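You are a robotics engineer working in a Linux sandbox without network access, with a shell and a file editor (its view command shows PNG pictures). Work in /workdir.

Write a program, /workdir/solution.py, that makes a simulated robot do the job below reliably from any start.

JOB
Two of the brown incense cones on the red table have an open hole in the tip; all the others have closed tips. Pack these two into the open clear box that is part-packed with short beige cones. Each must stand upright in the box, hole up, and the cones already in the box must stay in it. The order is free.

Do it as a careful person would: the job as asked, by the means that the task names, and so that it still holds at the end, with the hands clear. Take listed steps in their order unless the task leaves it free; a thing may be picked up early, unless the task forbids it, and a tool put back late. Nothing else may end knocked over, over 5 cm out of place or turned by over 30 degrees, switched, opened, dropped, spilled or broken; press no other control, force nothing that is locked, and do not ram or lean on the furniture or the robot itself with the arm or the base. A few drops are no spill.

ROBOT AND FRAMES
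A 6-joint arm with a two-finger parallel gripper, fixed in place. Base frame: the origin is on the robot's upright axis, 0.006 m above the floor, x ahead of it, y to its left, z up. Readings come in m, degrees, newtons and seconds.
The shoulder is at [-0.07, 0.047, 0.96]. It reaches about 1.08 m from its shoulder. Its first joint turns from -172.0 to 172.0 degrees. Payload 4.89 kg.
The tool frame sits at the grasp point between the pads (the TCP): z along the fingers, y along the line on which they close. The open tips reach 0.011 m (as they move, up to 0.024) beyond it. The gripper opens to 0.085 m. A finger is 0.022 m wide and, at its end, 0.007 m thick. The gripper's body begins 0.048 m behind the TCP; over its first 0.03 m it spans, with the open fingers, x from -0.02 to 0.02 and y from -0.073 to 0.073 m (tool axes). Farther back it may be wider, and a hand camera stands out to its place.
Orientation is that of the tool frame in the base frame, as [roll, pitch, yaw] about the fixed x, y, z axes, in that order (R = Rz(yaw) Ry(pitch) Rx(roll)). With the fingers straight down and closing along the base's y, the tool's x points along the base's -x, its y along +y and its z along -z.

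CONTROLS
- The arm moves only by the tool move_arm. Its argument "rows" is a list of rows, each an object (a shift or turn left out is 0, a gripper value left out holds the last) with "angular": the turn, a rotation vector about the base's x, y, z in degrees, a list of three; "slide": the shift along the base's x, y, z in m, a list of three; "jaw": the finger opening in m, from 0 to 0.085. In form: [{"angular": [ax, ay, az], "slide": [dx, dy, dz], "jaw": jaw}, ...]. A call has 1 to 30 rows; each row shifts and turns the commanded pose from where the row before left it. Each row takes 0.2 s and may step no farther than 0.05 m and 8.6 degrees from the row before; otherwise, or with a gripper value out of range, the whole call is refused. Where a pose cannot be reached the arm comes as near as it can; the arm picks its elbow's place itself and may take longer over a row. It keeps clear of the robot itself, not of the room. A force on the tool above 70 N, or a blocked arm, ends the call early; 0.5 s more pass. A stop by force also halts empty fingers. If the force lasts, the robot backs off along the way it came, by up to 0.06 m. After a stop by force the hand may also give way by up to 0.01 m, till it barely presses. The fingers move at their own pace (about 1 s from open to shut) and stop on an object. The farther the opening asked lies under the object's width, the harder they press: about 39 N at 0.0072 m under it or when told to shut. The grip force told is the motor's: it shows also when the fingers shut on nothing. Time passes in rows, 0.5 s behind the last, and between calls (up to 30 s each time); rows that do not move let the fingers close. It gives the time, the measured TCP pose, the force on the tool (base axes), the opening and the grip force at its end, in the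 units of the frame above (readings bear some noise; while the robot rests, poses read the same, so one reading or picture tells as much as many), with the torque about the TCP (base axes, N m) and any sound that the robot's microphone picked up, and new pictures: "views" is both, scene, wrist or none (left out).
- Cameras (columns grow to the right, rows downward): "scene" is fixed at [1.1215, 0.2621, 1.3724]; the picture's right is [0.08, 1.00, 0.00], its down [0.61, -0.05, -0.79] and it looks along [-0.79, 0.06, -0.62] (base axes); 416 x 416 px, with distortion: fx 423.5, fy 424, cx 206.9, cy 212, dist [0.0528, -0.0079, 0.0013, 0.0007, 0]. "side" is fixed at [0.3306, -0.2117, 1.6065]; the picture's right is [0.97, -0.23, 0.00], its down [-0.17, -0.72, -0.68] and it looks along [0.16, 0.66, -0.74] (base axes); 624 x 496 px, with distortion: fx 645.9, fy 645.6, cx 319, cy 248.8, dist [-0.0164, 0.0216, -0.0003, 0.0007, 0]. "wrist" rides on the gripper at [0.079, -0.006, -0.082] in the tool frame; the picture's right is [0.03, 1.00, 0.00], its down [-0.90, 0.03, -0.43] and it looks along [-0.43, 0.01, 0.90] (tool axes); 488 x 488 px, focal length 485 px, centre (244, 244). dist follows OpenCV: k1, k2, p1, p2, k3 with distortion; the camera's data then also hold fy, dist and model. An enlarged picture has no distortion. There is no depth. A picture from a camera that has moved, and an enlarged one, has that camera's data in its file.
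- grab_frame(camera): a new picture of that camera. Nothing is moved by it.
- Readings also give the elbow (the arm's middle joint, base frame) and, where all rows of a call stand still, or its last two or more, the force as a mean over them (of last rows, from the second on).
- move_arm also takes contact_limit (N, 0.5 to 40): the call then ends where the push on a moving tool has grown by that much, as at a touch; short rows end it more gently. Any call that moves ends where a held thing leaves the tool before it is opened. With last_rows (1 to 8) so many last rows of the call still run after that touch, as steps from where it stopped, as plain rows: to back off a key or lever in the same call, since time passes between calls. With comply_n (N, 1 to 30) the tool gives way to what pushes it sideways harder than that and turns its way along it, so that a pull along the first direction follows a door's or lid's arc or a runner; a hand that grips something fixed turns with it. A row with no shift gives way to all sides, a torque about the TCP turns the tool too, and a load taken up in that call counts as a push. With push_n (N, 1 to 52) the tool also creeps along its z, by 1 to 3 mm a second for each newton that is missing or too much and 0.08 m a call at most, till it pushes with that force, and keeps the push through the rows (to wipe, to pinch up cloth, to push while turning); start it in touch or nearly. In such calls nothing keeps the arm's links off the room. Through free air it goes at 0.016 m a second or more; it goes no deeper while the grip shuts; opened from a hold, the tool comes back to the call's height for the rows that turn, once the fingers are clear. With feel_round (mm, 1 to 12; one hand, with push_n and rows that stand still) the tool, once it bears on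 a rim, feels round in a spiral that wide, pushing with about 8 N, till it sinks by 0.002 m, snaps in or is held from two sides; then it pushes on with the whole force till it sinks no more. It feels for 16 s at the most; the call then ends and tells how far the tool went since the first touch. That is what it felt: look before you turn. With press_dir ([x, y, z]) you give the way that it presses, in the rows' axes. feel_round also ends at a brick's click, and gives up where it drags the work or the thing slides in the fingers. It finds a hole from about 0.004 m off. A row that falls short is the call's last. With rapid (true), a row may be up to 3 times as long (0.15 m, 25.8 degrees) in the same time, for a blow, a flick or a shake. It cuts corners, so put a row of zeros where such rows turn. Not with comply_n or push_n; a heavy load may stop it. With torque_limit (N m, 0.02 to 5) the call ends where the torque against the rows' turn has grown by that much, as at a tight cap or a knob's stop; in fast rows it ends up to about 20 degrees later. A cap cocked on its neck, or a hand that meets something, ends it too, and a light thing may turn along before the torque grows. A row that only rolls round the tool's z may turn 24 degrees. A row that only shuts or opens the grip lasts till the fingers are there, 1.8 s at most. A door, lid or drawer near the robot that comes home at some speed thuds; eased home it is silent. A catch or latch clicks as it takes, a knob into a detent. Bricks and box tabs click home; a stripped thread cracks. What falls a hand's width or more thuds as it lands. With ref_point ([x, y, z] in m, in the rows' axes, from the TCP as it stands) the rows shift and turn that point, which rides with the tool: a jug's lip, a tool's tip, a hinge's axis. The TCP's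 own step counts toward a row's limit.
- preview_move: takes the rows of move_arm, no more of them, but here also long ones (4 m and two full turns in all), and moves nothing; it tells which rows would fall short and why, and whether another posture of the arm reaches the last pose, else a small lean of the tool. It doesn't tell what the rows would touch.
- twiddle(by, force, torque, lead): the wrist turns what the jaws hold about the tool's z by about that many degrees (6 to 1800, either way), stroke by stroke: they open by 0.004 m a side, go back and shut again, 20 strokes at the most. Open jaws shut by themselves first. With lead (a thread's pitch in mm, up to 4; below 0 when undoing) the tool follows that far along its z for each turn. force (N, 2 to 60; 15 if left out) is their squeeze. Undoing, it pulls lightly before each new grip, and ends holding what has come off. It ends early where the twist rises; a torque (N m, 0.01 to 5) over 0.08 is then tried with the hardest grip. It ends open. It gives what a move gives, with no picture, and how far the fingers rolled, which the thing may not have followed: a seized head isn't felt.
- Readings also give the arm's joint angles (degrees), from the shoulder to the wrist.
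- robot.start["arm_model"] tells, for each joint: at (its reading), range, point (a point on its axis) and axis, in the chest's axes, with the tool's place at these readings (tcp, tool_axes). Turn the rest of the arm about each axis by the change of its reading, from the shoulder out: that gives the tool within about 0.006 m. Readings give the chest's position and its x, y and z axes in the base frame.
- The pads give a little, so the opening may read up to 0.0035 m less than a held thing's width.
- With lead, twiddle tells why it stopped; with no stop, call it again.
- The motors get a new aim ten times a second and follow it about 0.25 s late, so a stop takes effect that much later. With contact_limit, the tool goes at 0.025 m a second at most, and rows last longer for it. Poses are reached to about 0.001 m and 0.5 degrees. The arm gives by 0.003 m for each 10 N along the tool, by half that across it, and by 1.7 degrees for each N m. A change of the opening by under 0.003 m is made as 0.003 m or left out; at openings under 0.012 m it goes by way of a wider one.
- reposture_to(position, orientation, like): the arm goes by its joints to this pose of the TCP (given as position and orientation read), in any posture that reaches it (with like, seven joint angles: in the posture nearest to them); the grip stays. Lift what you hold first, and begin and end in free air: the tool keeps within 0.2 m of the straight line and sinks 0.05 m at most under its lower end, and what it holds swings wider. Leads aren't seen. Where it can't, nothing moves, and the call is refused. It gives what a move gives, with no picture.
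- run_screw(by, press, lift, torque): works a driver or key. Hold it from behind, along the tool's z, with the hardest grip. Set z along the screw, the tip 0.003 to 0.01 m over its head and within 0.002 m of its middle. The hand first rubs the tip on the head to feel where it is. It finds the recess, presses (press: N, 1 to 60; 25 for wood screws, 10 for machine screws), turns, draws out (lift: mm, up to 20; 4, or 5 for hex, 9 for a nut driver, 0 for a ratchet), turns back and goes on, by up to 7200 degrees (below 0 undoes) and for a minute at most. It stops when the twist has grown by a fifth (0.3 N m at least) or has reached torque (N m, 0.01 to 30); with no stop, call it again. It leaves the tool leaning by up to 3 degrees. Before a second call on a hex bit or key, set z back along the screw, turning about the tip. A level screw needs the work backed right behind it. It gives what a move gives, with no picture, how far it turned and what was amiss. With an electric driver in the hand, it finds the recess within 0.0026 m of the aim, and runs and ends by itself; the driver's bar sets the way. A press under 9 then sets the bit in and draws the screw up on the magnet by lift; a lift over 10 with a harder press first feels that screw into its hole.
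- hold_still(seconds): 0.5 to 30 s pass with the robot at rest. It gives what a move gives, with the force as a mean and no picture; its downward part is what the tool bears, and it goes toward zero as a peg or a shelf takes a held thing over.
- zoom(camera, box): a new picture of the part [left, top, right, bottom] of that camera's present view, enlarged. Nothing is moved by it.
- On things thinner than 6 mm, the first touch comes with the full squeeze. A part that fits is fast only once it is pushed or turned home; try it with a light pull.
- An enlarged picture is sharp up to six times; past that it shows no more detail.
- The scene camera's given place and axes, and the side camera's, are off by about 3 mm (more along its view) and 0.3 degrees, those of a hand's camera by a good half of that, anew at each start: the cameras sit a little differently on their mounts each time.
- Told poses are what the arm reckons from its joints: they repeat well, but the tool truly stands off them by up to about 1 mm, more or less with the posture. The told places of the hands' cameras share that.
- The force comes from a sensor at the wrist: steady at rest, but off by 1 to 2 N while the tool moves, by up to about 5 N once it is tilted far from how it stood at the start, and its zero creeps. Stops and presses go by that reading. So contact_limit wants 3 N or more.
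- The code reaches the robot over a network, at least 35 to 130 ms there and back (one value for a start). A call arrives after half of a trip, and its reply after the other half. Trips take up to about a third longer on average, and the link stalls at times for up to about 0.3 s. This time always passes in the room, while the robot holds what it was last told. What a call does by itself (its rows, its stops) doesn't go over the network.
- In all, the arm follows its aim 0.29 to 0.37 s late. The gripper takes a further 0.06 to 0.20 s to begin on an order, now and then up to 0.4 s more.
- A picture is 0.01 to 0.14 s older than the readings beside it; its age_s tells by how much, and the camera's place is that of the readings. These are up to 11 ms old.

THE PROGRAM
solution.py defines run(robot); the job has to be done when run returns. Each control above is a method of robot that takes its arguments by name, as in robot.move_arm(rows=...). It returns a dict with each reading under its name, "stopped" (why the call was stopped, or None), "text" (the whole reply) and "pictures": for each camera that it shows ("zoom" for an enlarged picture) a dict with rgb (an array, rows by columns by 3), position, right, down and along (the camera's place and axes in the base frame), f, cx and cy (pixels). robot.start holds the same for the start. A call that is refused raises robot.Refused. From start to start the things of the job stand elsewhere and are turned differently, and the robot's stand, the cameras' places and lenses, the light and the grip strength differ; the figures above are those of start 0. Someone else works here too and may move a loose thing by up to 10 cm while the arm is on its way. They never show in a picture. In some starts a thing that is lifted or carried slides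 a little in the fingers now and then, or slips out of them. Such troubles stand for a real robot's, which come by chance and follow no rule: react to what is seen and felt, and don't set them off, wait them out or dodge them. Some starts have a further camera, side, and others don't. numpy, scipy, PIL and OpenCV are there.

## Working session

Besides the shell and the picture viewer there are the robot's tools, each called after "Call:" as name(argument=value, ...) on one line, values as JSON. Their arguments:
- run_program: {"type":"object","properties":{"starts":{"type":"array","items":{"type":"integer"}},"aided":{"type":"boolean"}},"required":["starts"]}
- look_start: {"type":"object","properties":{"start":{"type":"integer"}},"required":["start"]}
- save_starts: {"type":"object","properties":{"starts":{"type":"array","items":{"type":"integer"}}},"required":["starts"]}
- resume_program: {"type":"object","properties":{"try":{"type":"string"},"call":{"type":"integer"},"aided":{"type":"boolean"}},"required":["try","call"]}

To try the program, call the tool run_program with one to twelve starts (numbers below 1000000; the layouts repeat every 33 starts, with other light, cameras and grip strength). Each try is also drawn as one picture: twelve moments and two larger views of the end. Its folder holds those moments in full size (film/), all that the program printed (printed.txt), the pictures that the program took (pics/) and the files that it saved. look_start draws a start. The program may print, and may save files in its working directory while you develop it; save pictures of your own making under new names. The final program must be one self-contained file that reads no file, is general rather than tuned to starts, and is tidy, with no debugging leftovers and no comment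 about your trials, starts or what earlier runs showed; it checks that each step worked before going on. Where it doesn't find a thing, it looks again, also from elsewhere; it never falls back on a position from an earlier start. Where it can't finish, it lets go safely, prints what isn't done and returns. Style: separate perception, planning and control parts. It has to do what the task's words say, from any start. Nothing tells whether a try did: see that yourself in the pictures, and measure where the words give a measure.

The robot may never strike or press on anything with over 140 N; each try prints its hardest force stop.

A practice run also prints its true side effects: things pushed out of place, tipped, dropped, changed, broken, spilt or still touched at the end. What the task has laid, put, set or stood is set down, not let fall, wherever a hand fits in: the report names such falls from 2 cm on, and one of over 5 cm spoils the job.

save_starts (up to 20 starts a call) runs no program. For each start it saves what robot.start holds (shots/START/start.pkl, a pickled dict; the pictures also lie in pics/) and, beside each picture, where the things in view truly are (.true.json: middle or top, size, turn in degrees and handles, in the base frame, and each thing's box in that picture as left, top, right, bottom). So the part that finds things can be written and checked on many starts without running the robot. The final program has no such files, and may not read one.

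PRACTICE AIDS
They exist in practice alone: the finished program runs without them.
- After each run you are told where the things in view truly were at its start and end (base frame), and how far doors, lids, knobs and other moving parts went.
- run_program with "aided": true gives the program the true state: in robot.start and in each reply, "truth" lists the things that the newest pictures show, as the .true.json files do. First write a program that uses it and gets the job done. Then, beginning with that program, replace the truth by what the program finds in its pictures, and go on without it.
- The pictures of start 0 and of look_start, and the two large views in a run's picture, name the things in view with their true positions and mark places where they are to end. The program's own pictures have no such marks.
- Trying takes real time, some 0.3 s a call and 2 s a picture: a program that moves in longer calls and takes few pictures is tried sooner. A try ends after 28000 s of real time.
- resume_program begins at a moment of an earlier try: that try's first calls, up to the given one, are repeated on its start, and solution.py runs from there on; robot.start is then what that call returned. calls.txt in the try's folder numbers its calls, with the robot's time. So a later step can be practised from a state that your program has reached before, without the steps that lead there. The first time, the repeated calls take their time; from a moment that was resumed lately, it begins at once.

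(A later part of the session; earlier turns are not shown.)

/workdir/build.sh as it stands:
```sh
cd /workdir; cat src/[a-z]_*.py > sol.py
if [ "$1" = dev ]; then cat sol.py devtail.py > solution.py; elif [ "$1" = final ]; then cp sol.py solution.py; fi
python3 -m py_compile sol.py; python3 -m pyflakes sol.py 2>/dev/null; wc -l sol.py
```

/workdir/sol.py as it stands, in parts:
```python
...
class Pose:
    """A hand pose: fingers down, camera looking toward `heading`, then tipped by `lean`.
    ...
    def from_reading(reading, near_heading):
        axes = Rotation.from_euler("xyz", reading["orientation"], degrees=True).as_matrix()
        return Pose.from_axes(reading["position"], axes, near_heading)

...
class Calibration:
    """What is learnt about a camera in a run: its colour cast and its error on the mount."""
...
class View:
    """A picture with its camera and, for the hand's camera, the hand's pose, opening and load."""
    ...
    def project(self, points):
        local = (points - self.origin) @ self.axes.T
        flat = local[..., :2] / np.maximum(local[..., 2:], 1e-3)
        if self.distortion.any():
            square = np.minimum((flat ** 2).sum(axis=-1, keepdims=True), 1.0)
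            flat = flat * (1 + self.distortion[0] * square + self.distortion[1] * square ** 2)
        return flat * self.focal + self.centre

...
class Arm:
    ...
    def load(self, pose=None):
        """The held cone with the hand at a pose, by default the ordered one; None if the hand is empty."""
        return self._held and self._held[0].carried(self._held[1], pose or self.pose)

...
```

```bash
cd /workdir && cat src/b_perception.py
```

```text
# --------------------------------------------------------------------------
# Perception
# --------------------------------------------------------------------------

UNSEEN, CLOTH, NAVY, TAN, GREY, PALE = range(6)


def log_chroma(rgb):
    """Redness and yellowness of each pixel, nearly free of shading."""
    logs = np.log(rgb + 6.0)
    return logs[..., 0] - logs[..., 1], logs[..., 1] - logs[..., 2]


def disc(diameter):
    size = 2 * int(diameter / 2) + 1
    return cv2.getStructuringElement(cv2.MORPH_ELLIPSE, (size, size))


def sample(image, pixels, outside=0.0):
    """Image values at (column, row) places; class pictures are not interpolated."""
    mode = cv2.INTER_NEAREST if image.dtype == np.uint8 else cv2.INTER_LINEAR
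    places = np.clip(pixels, -9, 9999).astype(np.float32).reshape(len(pixels), -1, 2)
    values = cv2.remap(image, places, None, mode, borderValue=outside)
    return values.reshape(pixels.shape[:-1] + image.shape[2:])


class Calibration:
    """What is learnt about a camera in a run: its colour cast and its error on the mount."""

    def __init__(self):
        self.white = np.array([-0.04, -0.03])
        self.mount = np.zeros(6)       # shift and turn, in the tool frame

    def balance(self, pictures):
        """Takes the colour cast from the cones, which make up most of what is yellowish."""
        rgb = np.concatenate([picture[::3, ::3].reshape(-1, 3) for picture in pictures])
        red, yellow = log_chroma(rgb[(rgb.max(axis=1) > 50) & (rgb.max(axis=1) < 245)])
        for _ in range(3):
            cones = (yellow - self.white[1] > 0.14) & (np.abs(red - self.white[0] - 0.16) < 0.15)
            if cones.sum() > 1000:
                self.white = np.array([np.median(red[cones]) - 0.145, np.percentile(yellow[cones], 25) - 0.205])


class View:
    """A picture with its camera and, for the hand's camera, the hand's pose, opening and load."""

    def __init__(self, picture, calibration, pose=None, opening=None, load=None):
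        self.rgb = cv2.GaussianBlur(np.asarray(picture["rgb"], np.float32), (0, 0), 0.7)
        self.told_origin = np.array(picture["position"], float)
        self.told_axes = np.array([picture["right"], picture["down"], picture["along"]], float)
        self.focal = np.array([picture["f"], picture.get("fy", picture["f"])], float)
        self.centre = np.array([picture["cx"], picture["cy"]], float)
        self.distortion = np.array(picture.get("dist", [0.0, 0.0]), float)[:2]
        self.calibration, self.pose = calibration, pose
        self.tool_axes = pose.axes if pose else np.eye(3)
        self.open_sight = self._sight_past_hand(opening, load)
        self._classes = (None, None)

    @property
    def origin(self):
        return self.told_origin + self.tool_axes @ self.calibration.mount[:3]

    @property
    def axes(self):
        return self.told_axes @ turn(self.tool_axes @ self.calibration.mount[3:]).T

    def project(self, points):
        local = (points - self.origin) @ self.axes.T
        flat = local[..., :2] / np.maximum(local[..., 2:], 1e-3)
        if self.distortion.any():
            square = np.minimum((flat ** 2).sum(axis=-1, keepdims=True), 1.0)
            flat = flat * (1 + self.distortion[0] * square + self.distortion[1] * square ** 2)
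        return flat * self.focal + self.centre

    def on_plane(self, pixels, z):
        """Where the rays of these pixels meet a level plane."""
        flat = (np.asarray(pixels, float) - self.centre) / self.focal
        flat = flat / (1 + self.distortion[0] * (flat ** 2).sum(axis=-1, keepdims=True))
        rays = flat @ self.axes[:2] + self.axes[2]
        return self.origin + rays * (z - self.origin[2]) / np.minimum(rays[..., 2:], -1e-3)

    def pixels_per_metre(self, z):
        return self.focal[0] / (self.origin[2] - z)

    def chroma(self):
        red, yellow = log_chroma(self.rgb)
        white = self.calibration.white.astype(np.float32)
        return red - white[0], yellow - white[1]

    @cached_property
    def shade(self):
        """The logarithm of each pixel's brightness."""
        return np.log(self.rgb[..., :2].mean(axis=2) + 8.0)

    @property
    def cloth_light(self):
        """How bright the cloth is in this picture."""
        cloth = self.rgb[self.chroma()[0] > 0.45]
        return float(np.median((cloth if len(cloth) > 500 else self.rgb).mean(axis=-1)))

    @property
    def classes(self):
        """Each pixel's material: red cloth, navy border or floor, tan cone, or something grey or pale."""
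        white = tuple(self.calibration.white)
        if self._classes[0] != white:
            red, yellow = self.chroma()
            light, cloth_light = self.rgb.mean(axis=2), self.cloth_light
            classes = np.where(light < 1.1 * cloth_light, GREY, PALE).astype(np.uint8)
            bluish = cv2.GaussianBlur(np.minimum(red, 0) + yellow, (0, 0), 1.5) < -0.05
            classes[bluish & (light < 0.95 * cloth_light)] = NAVY
            classes[red > 0.22] = CLOTH
            classes[(yellow > 0.13) & (red > -0.25) & (red < 0.5)] = TAN
            classes[~self.open_sight] = UNSEEN
            self._classes = (white, classes)
        return self._classes[1]

    def classes_at(self, points):
        return sample(self.classes, self.project(points))

    def footprint(self, z, cell, widest=42.0):
        """A raster over the part of a level plane that is seen steeply enough."""
        rows, columns = self.rgb.shape[:2]
        corners = self.on_plane([[0, 0], [columns, 0], [0, rows], [columns, rows]], z)[:, :2]
        reach = (self.origin[2] - z) * np.tan(np.radians(widest))
        corners = np.clip(corners, self.origin[:2] - reach, self.origin[:2] + reach)
        return Grid(corners.min(axis=0) - 0.01, corners.max(axis=0) + 0.01, cell)

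    def _sight_past_hand(self, opening, load):
        hidden = np.zeros(self.rgb.shape[:2], np.uint8)
        solids = [load.swollen(0.005).rings()] if load else []
        margin = 0.0025 if self.pose and opening > 0.05 else 0.001
        for low, high in finger_blocks(opening) if self.pose else []:
            corners = np.array(list(product(*zip(np.array(low) - margin, np.array(high) + margin))))
            solids.append(self.pose.to_base(corners))
        for solid in solids:
            pixels = np.clip(self.project(solid), -20000, 20000)
            cv2.fillConvexPoly(hidden, cv2.convexHull(pixels.astype(np.int32)), 1)
        return hidden == 0


def find_holes(view, z, grid=None, least=0.25):
    """Dark spots ringed all round by a cone's colour, at tip height: (place, contrast), best first."""
    grid = grid or view.footprint(z, 0.0007)
    pixels = view.project(grid.points(z))
    light = sample(view.shade, pixels)
    classes = sample(view.classes, pixels)
    red, yellow = (cv2.GaussianBlur(sample(part, pixels), (0, 0), 0.001 / grid.cell) for part in view.chroma())
    tan_light = np.where(classes == TAN, light, np.float32(0))
    half = int(0.007 / grid.cell) + 1
    ring = []
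    for spoke in direction(np.arange(0.0, 360.0, 22.5))[:, :2] / grid.cell:
        stroke = np.zeros((2 * half + 1, 2 * half + 1), np.uint8)
        ends = [tuple(int(round(v)) for v in half + spoke * radius) for radius in (0.003, 0.0065)]
        ring.append(cv2.dilate(tan_light, cv2.line(stroke, *ends, 1)))
    contrast = np.partition(ring, 1, axis=0)[1] - cv2.GaussianBlur(light, (0, 0), 0.001 / grid.cell)
    contrast[(classes == UNSEEN) | (red - yellow > 0.3)] = 0.0      # cloth seen between cones
    return [(grid.point(index, z), float(contrast[index])) for index in grid.peaks(contrast, least, 0.008)]


def cone_outline(view, cone, count=48):
    """Even stations round a cone's silhouette: their weights on `cone.rings()`, and outward normals."""
    pixels = view.project(cone.rings())
    corners = cv2.convexHull(pixels.astype(np.float32), returnPoints=False)[:, 0]
    following = np.roll(corners, -1)
    sides = pixels[following] - pixels[corners]
    lengths = np.linalg.norm(sides, axis=1)
    ends = np.cumsum(lengths)
    stations = (np.arange(count) + 0.5) * ends[-1] / count
    side = np.searchsorted(ends, stations)
    rest = (ends[side] - stations) / lengths[side]
    weights = np.zeros((count, len(pixels)))
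    weights[np.arange(count), corners[side]] = rest
    weights[np.arange(count), following[side]] = 1.0 - rest
    normals = unit(sides[side, ::-1] * [1.0, -1.0])
    outward = np.sign(((weights @ pixels - pixels.mean(axis=0)) * normals).sum(axis=1))
    return weights, normals * outward[:, None]


def cone_likeness(view, cone):
    """From 0 to 1: how well a silhouette is filled with a cone's colour and stands out round about."""
    shares = []
    for shape in (cone.swollen(-0.002), cone.swollen(0.005)):
        classes = view.classes_at(cone_outline(view, shape)[0] @ shape.rings())
        shares.append(np.sum(classes == TAN) / max(np.sum(classes != UNSEEN), 12))
    return float(shares[0] * (1.0 - shares[1]))


def find_hollow_cones(view, table_height, grid=None):
    """Standing cones with a hole in the tip, as one picture tells them: (cone, merit), best first."""
    found = []
    for hole, contrast in find_holes(view, table_height + CONE_LENGTH - HOLE_DEPTH, grid, least=0.35):
        cone = Cone(at_height(hole, table_height), hole + HOLE_DEPTH * UP)
        found.append((cone, min(contrast, 1.3) * cone_likeness(view, cone)))
    return sorted((item for item in found if item[1] > 0.22), key=lambda item: -item[1])


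def trace_cone(view, cone, reach):
    """Finds the edge of the cone's colour across each station of its outline.

    A fallen cone may touch others of its colour; there a step in brightness serves instead.
    """
    weights, normals = cone_outline(view, cone)
    scale = view.focal[0] / ((cone.middle - view.origin) @ view.axes[2])
    pitch, window = 0.0002, 8
    steps = int(reach / pitch) + window
    offsets = (np.arange(-steps, steps) + 0.5) * pitch * scale
    stations = view.project(weights @ cone.rings())
    strips = stations[:, None] + offsets[:, None] * normals[:, None]
    tan, other, light = (
        np.lib.stride_tricks.sliding_window_view(sample(np.float32(image), strips), window, axis=1).mean(axis=2)
        for image in (view.classes == TAN, ~np.isin(view.classes, (TAN, UNSEEN)), view.shade))
    darkening = np.tanh((light[:, :-window] - light[:, window:]) / 0.15) * tan[:, window:]
    strength = tan[:, :-window] + other[:, window:] + (0.85 * np.maximum(darkening, 0.0) if cone.lying else 0.0)
    shifts = offsets[window - 1:-window] + 0.5 * pitch * scale
    best = np.argmax(strength - 0.02 * np.abs(shifts) / (reach * scale), axis=1)
    clear = strength.max(axis=1) > 1.6
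    edges = stations + shifts[best, None] * normals
    return weights[clear], edges[clear], normals[clear] / scale


def fit_cone(views, cone, expectation, holes=(), reaches=(0.005, 0.003, 0.002)):
    """Fits a cone to its silhouettes and to sightings (view, pixel) of its hole.

    `expectation` gives a cone's departures from what is known, in standard deviations.
    Returns the cone and the share of its outline that the pictures bear out.
    """
    def shaped(millimetres):
        values = millimetres / 1000.0
        return Cone(values[:3], values[3:6], values[6], values[7], cone.plumb)

    def misses(trial, traces):
        rings = trial.rings()
        return np.concatenate([((view.project(weights @ rings) - edges) * normals).sum(axis=1)
                               for view, (weights, edges, normals) in zip(views, traces)])

    def residuals(millimetres, traces):
        trial = shaped(millimetres)
        off_hole = [(view.project(trial.hole) - pixel) / view.pixels_per_metre(trial.tip[2]) / 0.001
                    for view, pixel in holes]
        return np.concatenate([np.tanh(misses(trial, traces) / 0.002) * 2.0, expectation(trial), *off_hole])

    for reach in reaches:
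        traces = [trace_cone(view, cone, reach) for view in views]
        start = 1000.0 * np.r_[cone.base, cone.tip, cone.base_radius, cone.tip_radius]
        change = least_squares(lambda step: residuals(start + step, traces), np.zeros(8), max_nfev=25).x
        cone = shaped(start + change)
    return cone, float(np.sum(np.abs(misses(cone, traces)) < 0.0012) / (48 * len(views)))


def usual_shape(cone):
    return np.array([(cone.base_radius - CONE_BASE_RADIUS) / 0.0007, (cone.tip_radius - CONE_TIP_RADIUS) / 0.0007,
                     (cone.length - CONE_LENGTH) / 0.005])


def same_shape(cone, known):
    return np.array([cone.base_radius - known.base_radius, cone.tip_radius - known.tip_radius,
                     cone.length - known.length]) / 0.0003


def sight_hole(view, cone, within):
    """The pixel and the contrast of the hole near a cone's tip, or None."""
    for place, contrast in find_holes(view, cone.hole[2], Grid.around(cone.hole, within + 0.01, 0.0005), least=0.3):
        if level_distance(place, cone.hole) < within:
            return view.project(place), contrast
    return None


def measure_standing_cone(views, guess):
    """The cone, if several views agree on a hole at the tip of a standing cone there; else None."""
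    def standing(cone):
        return np.r_[usual_shape(cone), (cone.tip - cone.base)[:2] / 0.002, (cone.base[2] - guess.base[2]) / 0.0005]

    sightings = [(view, *sighting) for view in views if (sighting := sight_hole(view, guess, 0.006))]
    if len(sightings) < 0.7 * len(views) or np.median([contrast for _, _, contrast in sightings]) < 0.5:
        return None
    holes = [(view, pixel) for view, pixel, _ in sightings]
    cone, support = fit_cone(views, guess, standing, holes)
    off_hole = np.median([np.linalg.norm(view.project(cone.hole) - pixel) / view.pixels_per_metre(cone.hole[2])
                          for view, pixel in holes])
    if off_hole > 0.002 or support < 0.25 or abs(cone.length - CONE_LENGTH) > 0.009 or cone.slant > 30.0:
        return None
    return replace(cone, plumb=UP if cone.slant < ASKEW else cone.axis)


def confirm_cone(view, known):
    """The known cone, shifted to where a close view shows it; None if it is not there."""
    def unmoved(cone):
        shift = cone.middle - known.middle
        return np.r_[same_shape(cone, known), shift / [0.002, 0.002, 0.0002], (cone.axis - known.axis) / 0.01]

    cone, support = fit_cone([view], known, unmoved, reaches=(0.004, 0.002))
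    core = cone.swollen(-0.003)
    classes = view.classes_at(cone_outline(view, core)[0] @ core.rings())
    filled = np.sum(classes == TAN) > 0.7 * np.sum(classes != UNSEEN)
    return (cone if support > 0.3 else known) if filled and support > 0.1 else None


def measure_held_cone(view, known, depth):
    """The held cone, which may have slid or swung about the pinch, `depth` below its tip."""
    def pinched(cone):
        slide = (cone.below_tip(depth) - known.below_tip(depth)) @ view.tool_axes
        return np.r_[same_shape(cone, known), slide / [0.0007, 0.0005, 0.002], (cone.axis - known.axis) / 0.03]
< truncated lines 303-343 >
...z), best_angle[index]), float(score[index]))
            for index in grid.peaks(score, 0.68, 0.015)]


def measure_lying_cone(views, lead, table_height):
    """The cone that lies near a lead, on the cloth or on other cones, if it has a hollow cone's shape; else None."""
    def lying(cone):
        sunk = min(cone.lowest - table_height, 0.0)
        return np.r_[usual_shape(cone), sunk / 0.0005, (cone.axis[2] - guess.axis[2]) / 0.1]

    nearby = Grid.around(lead.middle, 0.06, 0.0015)
    found = [item for rise in np.arange(0.009, LOW_THINGS, 0.006)
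             for item in find_lying_cones(views, table_height + rise, nearby)
             if level_distance(item[0].middle, lead.middle) < 0.035]
    if not found:
        return None
    guess = max(found, key=lambda item: item[1])[0]
    cone, support = fit_cone(views, guess, lying, reaches=(0.004, 0.003, 0.002))
    blunt = cone.tip_radius > 0.75 * CONE_TIP_RADIUS and cone.base_radius > 0.9 * CONE_BASE_RADIUS
    sized = PACKED_HEIGHT + 0.002 < cone.length < CONE_LENGTH + 0.007
    return replace(cone, plumb=cone.axis) if support > 0.7 and blunt and sized else None


def measure_lead(views, lead, table_height):
    """The hollow cone that close views show at about a lead's place, or None."""
    if lead.lying:
        return measure_lying_cone(views, lead, table_height)
    nearby = Grid.around(lead.tip, 0.03, 0.0006)
    sightings = [item for view in views for item in find_hollow_cones(view, table_height, nearby)
                 if level_distance(item[0].tip, lead.tip) < 0.018]
    return measure_standing_cone(views, max(sightings, key=lambda item: item[1])[0]) if sightings else None


def rim_lines(view, z):
    """How much each pixel stands out as part of a thin, whitish line."""
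    blue = np.log(view.rgb[..., 1:].min(axis=2) + 8.0)
    lines = cv2.morphologyEx(blue, cv2.MORPH_TOPHAT, disc(0.007 * view.pixels_per_metre(z)))
    return np.where(np.isin(view.classes, (UNSEEN, TAN)), np.float32(0), lines)


def find_boxes(view, z):
    """Rims that hold both cones and a clear sight of the cloth: (box, merit), best first."""
    grid = view.footprint(z, 0.0015, widest=50.0)
    points = grid.points(z)
    lines = np.clip(sample(rim_lines(view, z), view.project(points)) / 0.15 - 0.8, 0.0, 1.0)
    lines = cv2.GaussianBlur(cv2.dilate(lines, disc(3)), (0, 0), 0.7)
    half = int(0.08 / grid.cell)
    yaws = np.arange(-90.0, 90.0, 3.0)
    scores = []
    for yaw in yaws:
        outline = np.zeros((2 * half + 1, 2 * half + 1), np.float32)
        cells = np.rint(Box(np.zeros(3), yaw).rim()[0] / grid.cell).astype(int) + half
        outline[cells[:, 1], cells[:, 0]] = 1.0
        scores.append(cv2.filter2D(lines, -1, outline / outline.sum(), borderType=cv2.BORDER_CONSTANT))
    score, best_yaw = np.max(scores, axis=0), yaws[np.argmax(scores, axis=0)]
    found = []
    for index in grid.peaks(score, 0.55, 0.03):
        box = Box(grid.point(index, z), float(best_yaw[index]))
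        inside = view.classes_at(points[box.beyond_floor(points) < 0.004])
        cones, cloth = np.mean(inside == TAN), np.mean(inside == CLOTH)
        if cones > 0.12 and cloth > 0.12:
            found.append((box, float(score[index] + min(cloth, 0.3))))
    return sorted(found, key=lambda item: -item[1])


def trace_rim(view, lines, box, reach):
    """Finds the middle of the bright line across each station of the rim."""
    points, outward = box.rim()
    offsets = np.arange(-reach, reach + 1e-6, 0.0002)
    strips = view.project(points[:, None] + offsets[:, None] * outward[:, None])
    profiles = sample(lines, strips)
    crest = offsets[np.argmax(ndimage.gaussian_filter1d(profiles, 5.0, axis=1), axis=1)]
    near = np.abs(offsets - crest[:, None]) < 0.0035
    height = (profiles * near).max(axis=1, keepdims=True)
    weights = np.clip(profiles - 0.4 * height, 0.0, 0.3 * height) * near + 1e-9
    middles = (weights[..., None] * strips).sum(axis=1) / weights.sum(axis=1, keepdims=True)
    clear = (height[:, 0] > 0.15) & ~(near & np.isin(sample(view.classes, strips), (UNSEEN, TAN))).any(axis=1)
    tangents = view.project(points + 0.001 * np.cross(UP, outward)) - view.project(points)
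    depths = (points - view.origin) @ view.axes[2]
    normals = unit(tangents[:, ::-1] * [1.0, -1.0]) * depths[:, None] / view.focal[0]
    return clear, middles[clear], normals[clear]


def fit_box(views, box, calibrate=False):
    """Fits the box's place and turn to its rim; returns it with the share of the rim borne out in each view.

    With `calibrate`, views from several sides also settle its height and size and the camera's mount.
    """
    calibration = views[0].calibration
    lines = [rim_lines(view, box.centre[2]) for view in views]
    spreads = np.array([0.001] * 2 + [1.0, 0.001, 0.01] + [0.0025] * 3 + [0.2] * 3)

    def adopt(change, start, mount):
        step = np.pad(change, (0, len(spreads) - len(change))) * spreads
        calibration.mount = mount + step[5:]
        return Box(start.centre + step[[0, 1, 3]], start.yaw + step[2], start.scale + step[4])

    def misses(trial, traces):
        points = trial.rim()[0]
        return [((view.project(points[clear]) - middles) * normals).sum(axis=1)
                for view, (clear, middles, normals) in zip(views, traces)]

    def residuals(change, start, mount, traces):
        off_rim = np.concatenate(misses(adopt(change, start, mount), traces))
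        return np.r_[np.arcsinh(off_rim / 0.0007) * 0.7, calibration.mount / spreads[5:], 0.02 * change]

    for reach in (0.012, 0.008, 0.005, 0.005):
        traces = [trace_rim(view, line, box, reach) for view, line in zip(views, lines)]
        before = (box, calibration.mount)
        change = least_squares(residuals, np.zeros(11 if calibrate else 3), args=(*before, traces), max_nfev=20).x
        box = adopt(change, *before)
    return box, np.array([np.sum(np.abs(part) < 0.001) / 96 for part in misses(box, traces)])


def coarse_classes(view, scale):
    """The picture sorted into bulky things (PALE), cones (TAN) and open ground (CLOTH)."""
    classes, light = view.classes, view.rgb.mean(axis=2)
    tan = cv2.morphologyEx((classes == TAN).astype(np.uint8), cv2.MORPH_OPEN, disc(0.004 * scale))
    highlight = cv2.dilate(tan * light, np.ones_like(disc(0.03 * scale)))
    sheen = (classes == TAN) & (highlight < 0.7 * view.cloth_light)           # on black or clear things
    bulky = (np.isin(classes, (GREY, PALE)) | sheen).astype(np.uint8)
    bulky = cv2.morphologyEx(bulky, cv2.MORPH_CLOSE, disc(0.004 * scale))
    bulky = cv2.morphologyEx(bulky | (classes == UNSEEN), cv2.MORPH_OPEN, disc(0.012 * scale)) > 0
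    return np.select([classes == UNSEEN, bulky, classes == TAN], [UNSEEN, PALE, TAN], CLOTH).astype(np.uint8)


class Room:
    """What all the pictures so far tell about the table: its cloth, its edges and the tall things on it."""

    LAYERS = np.arange(0.025, TALL_THINGS, 0.01)

    def __init__(self, fixed_views):
        self.fixed_views, self.views = fixed_views, []
        self.rebuild(USUAL_TABLE_HEIGHT)

    def rebuild(self, table_height):
        self.height = table_height
        wide = Grid.around(np.zeros(2), 1.2, 0.01)
        cloth = wide.points(table_height)[self._largest(self._fixed_classes(wide, CLOTH))]
        if len(cloth) < 50:
            raise Unfinished("no red table is in sight")
        self.grid = Grid(np.maximum(cloth.min(axis=0) - 0.3, -1.2), np.minimum(cloth.max(axis=0) + 0.3, 1.2), 0.004)
        self.cells = self.grid.points(table_height)
        self.cloth_from_afar = self._fixed_classes(self.grid, CLOTH)
        self.watched = self._fixed_classes(self.grid, CLOTH, NAVY, TAN, GREY, PALE)
        self.seen, self.well_seen, self.cloth, self.navy = (np.zeros_like(self.watched) for _ in range(4))
        self.clear = ndimage.binary_erosion(self.cloth_from_afar, iterations=2)
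        self.carved, self.suspect = (np.zeros((len(self.LAYERS),) + self.seen.shape, bool) for _ in range(2))
        for view in self.views:
            self._enter(view)
        self._find_edges()

    def add(self, view):
        self.views.append(view)
        self._enter(view)
        self._find_edges()

    def was_bare(self, cone):
        """Whether the place where a cone lies has been seen empty."""
        under = self.grid.indices(np.linspace(cone.base, cone.tip, 9)[2:-2])
        return (self.cloth | self.navy | self.cloth_from_afar)[under].mean() > 0.5

    def vacate(self, cone):
        """Notes that a cone has been taken away from cloth that was seen bare before."""
        self.clear |= self.cloth & (np.linalg.norm(self.cells - cone.middle, axis=-1) < cone.length)

    @property
    def bare(self):
        """Where the latest view from above showed nothing on the cloth."""
        return ~ndimage.binary_opening(~self.clear)

    @property
    def surface(self):
        return self.on_table(self.cells) & (self.grid.distance_to(self.cloth | self.cloth_from_afar) < 0.08)

    def behind_front(self, points):
        return points @ direction(self.facing) - self.front

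    def within_ends(self, points):
        """Distance inward from the table's ends as far as seen; a wall may stand at either."""
        across = points @ direction(self.facing + 90.0)
        return np.minimum(self.ends[1] - across, across - self.ends[0])

    def on_table(self, points):
        return (self.behind_front(points) > -0.005) & (self.within_ends(points) > 0.0)

    def tall_things(self, box):
        """The stacks and tins, layer by layer: what looks like them and no view sees through, or was never seen."""
        solid = np.zeros_like(self.carved)
        for layer in range(len(self.LAYERS)):
            solid[layer] = ~self.carved[layer] & (self.suspect[layer] | solid[max(layer - 1, 0)])
        footed = solid[2] & (self.behind_front(self.cells) > 0.02) & self.on_table(self.cells)
        if box:
            footed &= box.beyond_floor(self.cells) > 0.016
        footed = cv2.morphologyEx(footed.astype(np.uint8), cv2.MORPH_OPEN, disc(0.024 / self.grid.cell)) > 0
        solid &= self.grid.distance_to(footed) < 0.05
        labels, _ = ndimage.label(solid, np.ones((3, 3, 3)))
        solid &= np.isin(labels, labels[2][footed])
        solid[:3] |= solid[3]
        unknown = ~self.seen & ~self.cloth_from_afar & (self.behind_front(self.cells) > 0.0)
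        return solid | (ndimage.binary_opening(unknown, iterations=5) & ~self.carved)

    def low_things(self, box):
        """A coarse height map: all that is not bare cloth counts as high as a cone."""
        taken = ~self.bare | (box.beyond_floor(self.cells) < 0.016 if box else False)
        return LOW_THINGS * (taken & (self.behind_front(self.cells) > 0.0))

    def low_things_near(self, grid, views, box, without=None, packed=()):
        """A fine height map from close views of the grid's middle, `without` a cone that is to be grasped."""
        points = grid.points(self.height)
        beyond = box.beyond_floor(points)
        covered = tan_footprint(views, grid, self.height + 0.004) & ((beyond < 0.002) | (beyond > 0.012))
        if without:
            rows, columns = grid.indices(without.swollen(0.0007).rings())
            outline = cv2.convexHull(np.column_stack([columns, rows]).astype(np.int32))
            covered = cv2.fillConvexPoly(covered.astype(np.uint8), outline, 0)
            covered = cv2.morphologyEx(covered, cv2.MORPH_OPEN, disc(0.007 / grid.cell)) > 0
        fine = np.clip(SIDE_SLOPE * (0.0012 - grid.distance_to(covered)), 0.0,
                       np.where(beyond < 0.002, FLOOR_THICKNESS + PACKED_HEIGHT, LOW_THINGS))
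        fine[(beyond > 0.0015) & (beyond < 0.012)] = RIM_HEIGHT + 0.0015
        for cone in packed:
            for depth in np.arange(-0.002, cone.length, 0.002):
                centre = cone.below_tip(depth)
                within = np.hypot(grid.x - centre[0], grid.y - centre[1]) < cone.radius(depth)
                fine[within] = np.maximum(fine[within], centre[2] - self.height)
        close = np.linalg.norm(points - points.mean(axis=(0, 1)), axis=-1) < 0.09
        return np.where(close, fine, self.low_things(box)[self.grid.indices(points)])

    def _fixed_classes(self, grid, *wanted):
        return np.any([np.isin(view.classes_at(grid.points(self.height)), wanted) for view in self.fixed_views], axis=0)

    @staticmethod
    def _largest(mask):
        """The mask's largest patch, without specks and bridging narrow gaps."""
        mask = ndimage.binary_opening(mask)
        labels, _ = ndimage.label(ndimage.binary_dilation(mask, iterations=4))
        return mask & (labels == np.argmax(np.bincount(labels[mask], minlength=1)))

    def _enter(self, view):
        outline = view.footprint(self.height, 0.02, widest=55.0).points(0.0).reshape(-1, 3)
        rows, columns = self.grid.indices(np.vstack([outline, view.origin]))
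        window = np.s_[rows.min():rows.max() + 1, columns.min():columns.max() + 1]
        cells = self.cells[window]
        ground = view.classes_at(cells)
        steep = unit(view.origin - cells)[..., 2] > np.cos(np.radians(33.0))
        self.seen[window] |= ground != UNSEEN
        self.cloth[window] |= ground == CLOTH
        self.navy[window] |= ndimage.binary_opening(ground == NAVY)
        whole = (ground != UNSEEN) & (view.classes_at(cells + CONE_LENGTH * UP) != UNSEEN)
        self.well_seen[window] |= steep & ndimage.binary_erosion(whole, iterations=3)
        self.clear[window] = (ground == CLOTH) | np.where(steep & (ground != UNSEEN), ground == NAVY, self.clear[window])

        coarse = coarse_classes(view, view.pixels_per_metre(self.height))
        faces = np.append(self.LAYERS - 0.005, self.LAYERS[-1] + 0.005)
        met = [sample(coarse, view.project(cells + rise * UP)) for rise in faces]
        for layer, rise in enumerate(self.LAYERS):
            background = (CLOTH, TAN) if rise > LOW_THINGS else (CLOTH,)
            self.suspect[layer][window] |= (met[layer] == PALE) | (met[layer + 1] == PALE)
            self.carved[layer][window] |= np.isin(met[layer:layer + 2], background).all(axis=0)

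    def _find_edges(self):
        cloth = self._largest(self.cloth | (self.cloth_from_afar & ~self.seen))
        points = self.cells[cloth]
        distances = np.hypot(points[:, 0], points[:, 1])
        near = points[distances < distances.min() + 0.2]
        self.hub = near.mean(axis=0)
        facings = bearing(points[np.argmin(distances)]) + np.arange(-30.0, 30.0, 0.5)
        fronts = np.percentile(near @ direction(facings).T, 0.5, axis=0)
        best = np.argmin(direction(facings) @ self.hub - fronts)
        self.facing, self.front = float(facings[best]), float(fronts[best])
        border = self.navy & (self.grid.distance_to(cloth) < 0.07) & (self.behind_front(self.cells) > 0.02)
        across = np.sort(self.cells[cloth | border] @ direction(self.facing + 90.0))
        self.ends = across[10], across[-11]
```

```bash
cd /workdir && sed -n 300,346p src/b_perception.py; cat src/a_geometry.py
```

```text
    def pinched(cone):
        slide = (cone.below_tip(depth) - known.below_tip(depth)) @ view.tool_axes
        return np.r_[same_shape(cone, known), slide / [0.0007, 0.0005, 0.002], (cone.axis - known.axis) / 0.03]

    cone, support = fit_cone([view], known, pinched, reaches=(0.007, 0.004, 0.002))
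    return replace(cone, plumb=unit(known.plumb + cone.axis - known.axis)) if support > 0.15 else known


def tan_footprint(views, grid, z):
    """Where something tan may stand: seen as such, and in no view as open ground."""
    classes = np.array([view.classes_at(grid.points(z)) for view in views])
    covered = (classes == TAN).any(axis=0) & ~np.isin(classes, (CLOTH, NAVY, GREY)).any(axis=0)
    return cv2.morphologyEx(covered.astype(np.uint8), cv2.MORPH_OPEN, disc(0.005 / grid.cell)) > 0


def lying_cone(middle, toward_tip):
    half = CONE_LENGTH / 2 * direction(toward_tip) - (CONE_BASE_RADIUS - CONE_TIP_RADIUS) / 2 * UP
    return Cone(middle - half, middle + half)


def find_lying_cones(views, z, grid=None):
    """Cone shapes lying at a height, smooth along the flank and edged all round: (cone, merit), best first."""
    grid = grid or views[0].footprint(z, 0.0015, widest=38.0)
    slopes, foreign = [], []
    for view in views:
        pixels = view.project(grid.points(z))
        tan = sample((view.classes == TAN).astype(np.float32), pixels)
        slopes.append([np.gradient(part, 1000.0 * grid.cell)[::-1] for part in (sample(view.shade, pixels), 0.5 * tan)])
        foreign.append(1.0 - tan)
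    slopes = np.moveaxis(np.float32(slopes), 2, -1)
    pattern = Grid.around(np.zeros(2), 20.01 * grid.cell, grid.cell).points(0.0)
    angles, scores = np.arange(0.0, 360.0, 10.0), []
    for angle in angles:
        along, across, _ = np.moveaxis(pattern @ turn(angle * UP), 2, 0)
        past_end = np.abs(along) - 0.48 * CONE_LENGTH
        past_flank = np.abs(across) - np.interp(along / CONE_LENGTH, [-0.48, 0.48], [CONE_BASE_RADIUS, CONE_TIP_RADIUS]) - 0.0005
        lengthwise, crosswise = (np.abs(slopes @ np.float32(direction(angle + side)[:2])).max(axis=1) for side in (0.0, 90.0))
        parts = [(0.6, (np.abs(past_flank) < 0.0012) & (past_end < -0.001), (crosswise - lengthwise) / 0.08),
                 (0.4, (np.abs(past_end) < 0.0022) & (past_flank < -0.001), (lengthwise - 0.5 * crosswise) / 0.06),
                 (-1.2, (past_end < -0.004) & (past_flank < -0.002), np.maximum(lengthwise / 0.05 - 0.2, foreign))]
        scores.append(0.3 + sum(cv2.filter2D(np.clip(signs, 0, 1).mean(axis=0), -1, np.float32(weight * zone / zone.sum()))
                                for weight, zone, signs in parts))
    score, best_angle = np.max(scores, axis=0), angles[np.argmax(scores, axis=0)]
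    return [(lying_cone(grid.point(index, z), best_angle[index]), float(score[index]))
            for index in grid.peaks(score, 0.68, 0.015)]


"""Pack the two hollow-tipped incense cones upright into the open, part-packed box.

The file has five parts: geometry, perception (pictures to things), planning
(things to hand poses), control (poses to robot calls) and the job itself.
Lengths are in metres and angles in degrees, in the robot's base frame.
"""
from dataclasses import dataclass, field, replace
from functools import cached_property
from itertools import product

import cv2
import numpy as np
from scipy import ndimage
from scipy.optimize import least_squares
from scipy.sparse.csgraph import dijkstra
from scipy.spatial.transform import Rotation

UP = np.array([0.0, 0.0, 1.0])

# Nominal sizes of the things; the fits refine them.
USUAL_TABLE_HEIGHT = 0.76      # only aims the first looks
CONE_LENGTH = 0.043
CONE_BASE_RADIUS = 0.0118
CONE_TIP_RADIUS = 0.0062
HOLE_DEPTH = 0.004             # where a hole looks darkest, below the tip
ASKEW = 11.0                   # no cone that stands squarely slants more
SIDE_SLOPE = 7.5               # rise of a standing cone's flank for each step inward
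LOW_THINGS = 0.048             # no cone is taller
TALL_THINGS = 0.16             # nothing on the table is taller
PACKED_HEIGHT = 0.035          # the short beige cones
RIM_HALF = np.array([0.0612, 0.0467])
RIM_CORNER = 0.020
RIM_HEIGHT = 0.0435
FLOOR_HALF = np.array([0.053, 0.0385])
FLOOR_CORNER = 0.012
FLOOR_THICKNESS = 0.002

# The hand.
FULL_OPENING = 0.085
PAD_HALF_WIDTH = 0.011


class Setback(Exception):
    """A step went wrong in a way that another attempt may mend."""


class Stopped(Setback):
    """The robot has ended a move early."""


class Dropped(Setback):
    """The cone has left the fingers."""


class Unfinished(Exception):
    """The job cannot be completed."""


# --------------------------------------------------------------------------
# Geometry
# --------------------------------------------------------------------------

def unit(vector):
    return vector / np.linalg.norm(vector, axis=-1, keepdims=True)


def direction(angle):
    """Level unit vector(s) at a bearing."""
    a = np.radians(angle)
    return np.stack([np.cos(a), np.sin(a), np.zeros_like(a)], axis=-1)


def bearing(vector):
    return float(np.degrees(np.arctan2(vector[1], vector[0])))


def off_upright(vector):
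    return float(np.degrees(np.arctan2(np.hypot(vector[0], vector[1]), vector[2])))


def wrap(angle, about=0.0):
    return (angle - about + 180.0) % 360.0 - 180.0 + about


def turn(rotation_vector):
    return cv2.Rodrigues(np.radians(np.asarray(rotation_vector, float)))[0]


def level_distance(a, b):
    return float(np.hypot(a[0] - b[0], a[1] - b[1]))


def at_height(point, z):
    return np.array([point[0], point[1], z])


@dataclass(frozen=True, eq=False)
class Pose:
    """A hand pose: fingers down, camera looking toward `heading`, then tipped by `lean`.

    The heading is not wrapped, so it also says which way round the wrist goes.
    """
    point: np.ndarray
    heading: float
    lean: np.ndarray           # level rotation vector

    @staticmethod
    def from_axes(point, axes, near_heading):
        hinge = np.cross(-UP, axes[:, 2])
        sine = np.linalg.norm(hinge)
        lean = hinge / max(sine, 1e-9) * np.degrees(np.arctan2(sine, -axes[2, 2]))
        heading = bearing(-turn(-lean) @ axes[:, 0])
        return Pose(np.array(point, float), wrap(heading, near_heading), lean)

    @staticmethod
    def from_reading(reading, near_heading):
        axes = Rotation.from_euler("xyz", reading["orientation"], degrees=True).as_matrix()
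        return Pose.from_axes(reading["position"], axes, near_heading)

    @staticmethod
    def tilted(point, heading, tilt, ahead=0.0):
        """Tipped about the closing line (camera side up for tilt > 0), `point` lying `ahead` of the TCP."""
        pose = Pose(np.asarray(point, float), heading, tilt * direction(heading + 90.0))
        return pose.shifted(-ahead * pose.axes[:, 2])

    @cached_property
    def axes(self):
        return turn(self.lean) @ turn(self.heading * UP) @ np.diag([-1.0, 1.0, -1.0])

    def shifted(self, shift):
        return replace(self, point=self.point + shift)

    def headed(self, heading):
        """Swung about the upright through the TCP, lean and all."""
        return Pose(self.point, heading, turn((heading - self.heading) * UP) @ self.lean)

    def effort(self, other):
        """The length of the move to another pose, a turn counting as the shift that takes as long."""
        swing = abs(other.heading - self.heading) + np.linalg.norm(other.lean - self.lean)
        return float(max(np.linalg.norm(other.point - self.point), 0.0055 * swing))

    def toward(self, other, share):
        return Pose(self.point + share * (other.point - self.point),
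                    self.heading + share * (other.heading - self.heading),
                    self.lean + share * (other.lean - self.lean))

    def to_base(self, tool_points):
        return self.point + tool_points @ self.axes.T


def tip_reach(opening):
    """How far the finger tips stand beyond the TCP."""
    return float(np.interp(opening, [0.0, 0.02, 0.04, 0.06, FULL_OPENING],
                           [0.0243, 0.0243, 0.0228, 0.0195, 0.011]))


def finger_blocks(opening):
    """The moving parts of the hand as (low, high) corners of blocks in the tool frame."""
    half, tip = opening / 2, tip_reach(opening)
    sections = [(PAD_HALF_WIDTH, half, half + 0.007, 0.0, 0.038),          # pad
                (0.007, half + 0.007, half + 0.0135, 0.0065, 0.040),       # its backing
                (0.018, half, half + 0.016, 0.036, 0.075),                 # inner link
                (0.008, half, half + 0.031, 0.041, 0.056),                 # outer link
                (0.008, half, min(half + 0.040, 0.075), 0.056, 0.072),
                (0.008, half, min(half + 0.049, 0.075), 0.072, 0.086),
                (0.008, half, min(half + 0.056, 0.072), 0.086, 0.106)]
    blocks = []
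    for width, inner, outer, near, far in sections:
        blocks.append(((-width, inner, tip - far), (width, outer, tip - near)))
        blocks.append(((-width, -outer, tip - far), (width, -inner, tip - near)))
    return blocks


class Grid:
    """A level raster; its rows run along y and its columns along x."""

    def __init__(self, low, high, cell):
        self.low, self.cell = np.array(low[:2], float), cell
        self.x, self.y = np.meshgrid(np.arange(low[0], high[0], cell), np.arange(low[1], high[1], cell))

    @staticmethod
    def around(centre, radius, cell):
        return Grid(centre[:2] - radius, centre[:2] + radius, cell)

    def points(self, z):
        return np.dstack([self.x, self.y, np.full_like(self.x, z)])

    def point(self, index, z):
        return np.array([self.x[index], self.y[index], z])

    def indices(self, points):
        cells = np.rint((points[..., :2] - self.low) / self.cell).astype(int)
        rows, columns = self.x.shape
        return np.clip(cells[..., 1], 0, rows - 1), np.clip(cells[..., 0], 0, columns - 1)

    def depth_inside(self, mask):
        """Distance from each cell of the mask to its outline; zero outside it."""
        steps = cv2.distanceTransform(mask.astype(np.uint8), cv2.DIST_L2, cv2.DIST_MASK_PRECISE)
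        return np.clip((steps - 0.5) * self.cell, 0.0, 1.0)

    def distance_to(self, mask):
        """Distance to the mask's outline, negative inside it."""
        return self.depth_inside(~mask) - self.depth_inside(mask)

    def peaks(self, score, least, apart):
        """Indices of the local maxima of a score, best first."""
        size = 2 * int(apart / self.cell) + 1
        tops = (score >= least) & (score == ndimage.maximum_filter(score, size))
        found = []
        for index in sorted(zip(*np.nonzero(tops)), key=lambda i: -score[i]):
            if all(level_distance(index, other) * self.cell > apart for other in found):
                found.append(index)
        return found


@dataclass(frozen=True, eq=False)
class Cone:
    """A cut-off cone, from the middle of its base to the middle of its tip."""
    base: np.ndarray
    tip: np.ndarray
    base_radius: float = CONE_BASE_RADIUS
    tip_radius: float = CONE_TIP_RADIUS
    plumb: np.ndarray = field(default_factory=UP.copy)     # square to the base; a hand-made cone is a little askew

    @property
    def length(self):
        return float(np.linalg.norm(self.tip - self.base))

    @property
    def axis(self):
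        return unit(self.tip - self.base)

    @property
    def middle(self):
        return (self.base + self.tip) / 2

    @property
    def hole(self):
        return self.below_tip(HOLE_DEPTH)

    @property
    def slant(self):
        return off_upright(self.axis)

    @property
    def lying(self):
        return self.slant > 60.0

    @property
    def lowest(self):
        return float(self.rings()[:, 2].min())

    def below_tip(self, depth):
        return self.tip - depth * self.axis

    def radius(self, depth):
        return self.tip_radius + (self.base_radius - self.tip_radius) * depth / self.length

    def depth_at(self, radius):
        return float(np.interp(radius, [self.tip_radius, self.base_radius], [0.0, self.length]))

    def carried(self, start, end):
        """The cone after the hand has taken it from one pose to another."""
        base, tip = end.to_base((np.array([self.base, self.tip]) - start.point) @ start.axes)
        return replace(self, base=base, tip=tip, plumb=end.axes @ (self.plumb @ start.axes))

    def shifted(self, shift):
        return replace(self, base=self.base + shift, tip=self.tip + shift)

    def swollen(self, by):
        return replace(self, base_radius=self.base_radius + by, tip_radius=self.tip_radius + by)

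    def rings(self):
        """Points round the base, then as many round the tip."""
        axis = self.axis
        skew = np.array([0.48, 0.36, -0.8])       # along neither a standing nor a lying cone
        first = unit(skew - (skew @ axis) * axis)
        outward = direction(np.arange(0.0, 360.0, 15.0))[:, :2] @ np.array([first, np.cross(axis, first)])
        return np.vstack([self.base + self.base_radius * outward, self.tip + self.tip_radius * outward])


@dataclass(frozen=True, eq=False)
class Box:
    """The open box, by the middle of its rim."""
    centre: np.ndarray
    yaw: float
    scale: float = 1.0

    @property
    def table_height(self):
        return float(self.centre[2] - self.scale * RIM_HEIGHT)

    @property
    def floor_height(self):
        return self.table_height + FLOOR_THICKNESS

    def rim(self, count=96):
        """Points round the rim, and the outward directions there."""
        normals = direction(np.linspace(0.0, 90.0, 16) + 90.0 * np.arange(4)[:, None])
        corners = np.array([[1, 1, 0], [-1, 1, 0], [-1, -1, 0], [1, -1, 0]]) * np.append(RIM_HALF - RIM_CORNER, 0)
        loop = np.concatenate([corners[:, None] + RIM_CORNER * normals, normals], axis=2).reshape(-1, 6)
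        loop = np.vstack([loop, loop[0]])
        along = np.append(0.0, np.cumsum(np.linalg.norm(np.diff(loop[:, :3], axis=0), axis=1)))
        stations = np.linspace(0.0, along[-1], count, endpoint=False)
        even = np.column_stack([np.interp(stations, along, column) for column in loop.T])
        axes = turn(self.yaw * UP)
        return self.centre + self.scale * even[:, :3] @ axes.T, even[:, 3:] @ axes.T

    @property
    def pose(self):
        return Pose(self.centre, self.yaw, np.zeros(3))

    def beyond_floor(self, points):
        """Level distance from the floor's outline, negative inside it."""
        local = ((points - self.centre) @ turn(self.yaw * UP))[..., :2]
        over = np.abs(local) - self.scale * FLOOR_HALF + FLOOR_CORNER
        return np.linalg.norm(np.maximum(over, 0.0), axis=-1) + np.minimum(over.max(axis=-1), 0.0) - FLOOR_CORNER
```

```bash
cd /workdir && cat replay.py; cat ed.py; cat t6.py; cat mkres.py
```

```text
"""Replays a recorded try through the present code (valid while it makes the same calls)."""
import pickle, numpy as np, cv2, sol as S
from grid import grid
np.set_printoptions(suppress=True,precision=1,linewidth=200)
def load(run): return pickle.load(open(f'runs/{run}/rec.pkl','rb'))
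def mkviews(run,cal=None):
    st,rec=load(run); cal=cal or S.Calibration(); V={}
    for i,(k,r) in enumerate(rec):
        if r['pictures'].get('wrist'):
            j=r['joint angles']; V[i+1]=S.View(r['pictures']['wrist'],cal,S.Pose.from_reading(r,j[0]-j[-1]),r['gripper_width']); V[i+1].r=r
    cal.balance([V[i].rgb for i in sorted(V)[:4]])
    return st,rec,V,cal
def crop(v,cone,size=300,half=0.035,cls=False,more=()):
    c=v.project(cone.middle); h=half*v.focal[0]/((cone.middle-v.origin)@v.axes[2]); k=size/(2*h)
    M=np.array([[k,0,size/2-k*c[0]],[0,k,size/2-k*c[1]]])
    src=PAL[v.classes] if cls else np.clip(v.rgb[...,::-1],0,255).astype('u1')
    im=cv2.warpAffine(src,M,(size,size),flags=cv2.INTER_CUBIC if not cls else 0)
    for cn,col in [(cone,(0,255,0))]+[(m,(255,255,0)) for m in more]:
        P=v.project(cn.rings())@M[:,:2].T+M[:,2]
        for p in P: cv2.circle(im,tuple(int(round(x)) for x in p),1,col,-1)
    return im
PAL=np.array([(0,0,0),(60,40,160),(120,40,0),(90,190,220),(110,110,110),(240,240,240)],'u1')
def setup(run,upto):
    """room, box and calibration from the recorded views up to a call"""
    import re
    st,rec,V,cal=mkviews(run); L=[l for l in open(f'runs/{run}/log.txt') if ' fit_box ' in l][0]
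    n=int(L.split()[0][1:]); x,y,z,yaw=map(float,re.search(r'Box\(\[(.*?), (.*?), (.*?)\] (\S+)',L).groups())
    box,_=S.fit_box([V[i] for i in sorted(V) if i<=n][-7:],S.Box(np.array([x,y,z+41.5])/1e3,yaw),True)
    room=S.Room([S.View(p,S.Calibration()) for k,p in st['pictures'].items() if k!='wrist'])
    room.views=[V[i] for i in sorted(V) if i<=upto and V[i].r['gripper_width']>.08]; room.rebuild(box.table_height)
    return st,rec,V,box,room,S.Planner(st,room)
def hmap(H,top=.16,size=440): return cv2.resize(cv2.applyColorMap((H/top*255).clip(0,255).astype('u1'),cv2.COLORMAP_VIRIDIS),(size,size),interpolation=0)
def pic(v,size=440): return cv2.resize(np.clip(v.rgb[...,::-1],0,255).astype('u1'),(size,size),interpolation=cv2.INTER_AREA)
def truths(im,g,V,size=440):
    k=size/(g.x.shape[0]*g.cell); seen=set()
    for v in V:
        for t in v.r.get('truth',[]):
            if 'centre' in t and max(t['size'][:2])>.05:
                c=(np.array(t['centre'][:2])-g.low)*k; cv2.polylines(im,[cv2.boxPoints((tuple(c),tuple(np.array(t['size'][:2])*k),t['yaw'])).astype(int)],True,(0,0,255),1)
    return im
def ortho(v,g,z,size=280): return cv2.resize(np.clip(S.sample(v.rgb,v.project(g.points(z)))[...,::-1],0,255).astype('u1'),(size,size),interpolation=cv2.INTER_CUBIC)
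def outline(im,g,c,col=(0,255,0)):
    k=im.shape[0]/(g.x.shape[0]*g.cell); cv2.polylines(im,[cv2.convexHull(((c.rings()[:,:2]-g.low)*k).astype('i4'))],True,col,1); return im
def sub(part, old, new, count=1):
    import glob
    p=glob.glob(f'/workdir/src/{part}_*.py')[0]; s=open(p).read()
    assert s.count(old)>=1, ('missing',old[:60])
    assert count==0 or s.count(old)==count, ('many',s.count(old),old[:60])
    open(p,'w').write(s.replace(old,new))
def cut(part, begin, end, new):
    import glob
    p=glob.glob(f'/workdir/src/{part}_*.py')[0]; s=open(p).read()
    assert s.count(begin)==1, ('begin',s.count(begin),begin)
    i=s.index(begin); j=s.index(end,i+1) if end else len(s)
    open(p,'w').write(s[:i]+new+s[j:])
from t5 import *
import re
run=sys.argv[1]; ims=[]
L=[l for l in open(f'runs/{run}/log.txt') if 'measure_lying_cone  -> Cone' in l]
for k in map(int,sys.argv[2:]):
    l=L[k]; n=int(l.split()[0][1:]); q=re.search(r'b=(\[.*?\]) d=(\[.*?\]) r=(.*?)/(.*?)\)',l); b=np.array(eval(q[1]))/1e3
    c=S.Cone(b,b+np.array(eval(q[2]))/1e3,float(q[3])/1e3,float(q[4])/1e3)
    if not ims: st,rec=load(run); cal=S.Calibration()
    r=rec[n-1][1]; j=r['joint angles']; v=S.View(r['pictures']['wrist'],cal,S.Pose.from_reading(r,j[0]-j[-1]),r['gripper_width']); print(n,l[:120])
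    ims.append(show(v,c,None,c.middle[2]-.02))
cv2.imwrite('my/g.png',np.hstack(ims))
"""mkres.py RUN x y : dev build that resumes with a fallen cone near x,y (mm)"""
import sys,pickle,json,os
st,rec=pickle.load(open(f'runs/{sys.argv[1]}/rec.pkl','rb'))
os.system('sh build.sh dev')
open('solution.py','a').write(f'''
_init=Job.__init__; _run2=run; _fb=Job.find_box
def run(robot):
    class R:
        Refused=robot.Refused; move_arm=staticmethod(robot.move_arm)
        start=dict(robot.move_arm(rows=[{{}}],views="both"),arm_model={repr(st["arm_model"])})
    _run2(R)
def _find(self):
    first=self.last_box is None
    _fb(self)
    if first:
        spot=np.array([{sys.argv[2]},{sys.argv[3]},770.])/1e3; self.mishaps.append(spot); self.scan(spot)
Job.find_box=_find
''')
```

```bash
cd /workdir && cat > t8.py <<'E'
import pickle,sys,numpy as np,cv2
from sol import *
st,rec=pickle.load(open('runs/030_start4/rec.pkl','rb'))
cal=Calibration()
ims=[]
vs=[]
for i in (66,67,68,69):
    r=rec[i][1]
    v=View(r['pictures']['wrist'],cal,Pose.from_reading(r,0),r['gripper_width']); vs.append(v)
    p=v.project(np.array([.662,.266,.786])).astype(int)
    im=np.asarray(r['pictures']['wrist']['rgb'])[p[1]-60:p[1]+60,p[0]-60:p[0]+60]
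    ims.append(cv2.resize(im,None,fx=3,fy=3,interpolation=cv2.INTER_CUBIC))
cv2.imwrite('my/g.png',np.hstack(ims)[...,::-1])
E
python3 t8.py
```

```text
(no output)
```

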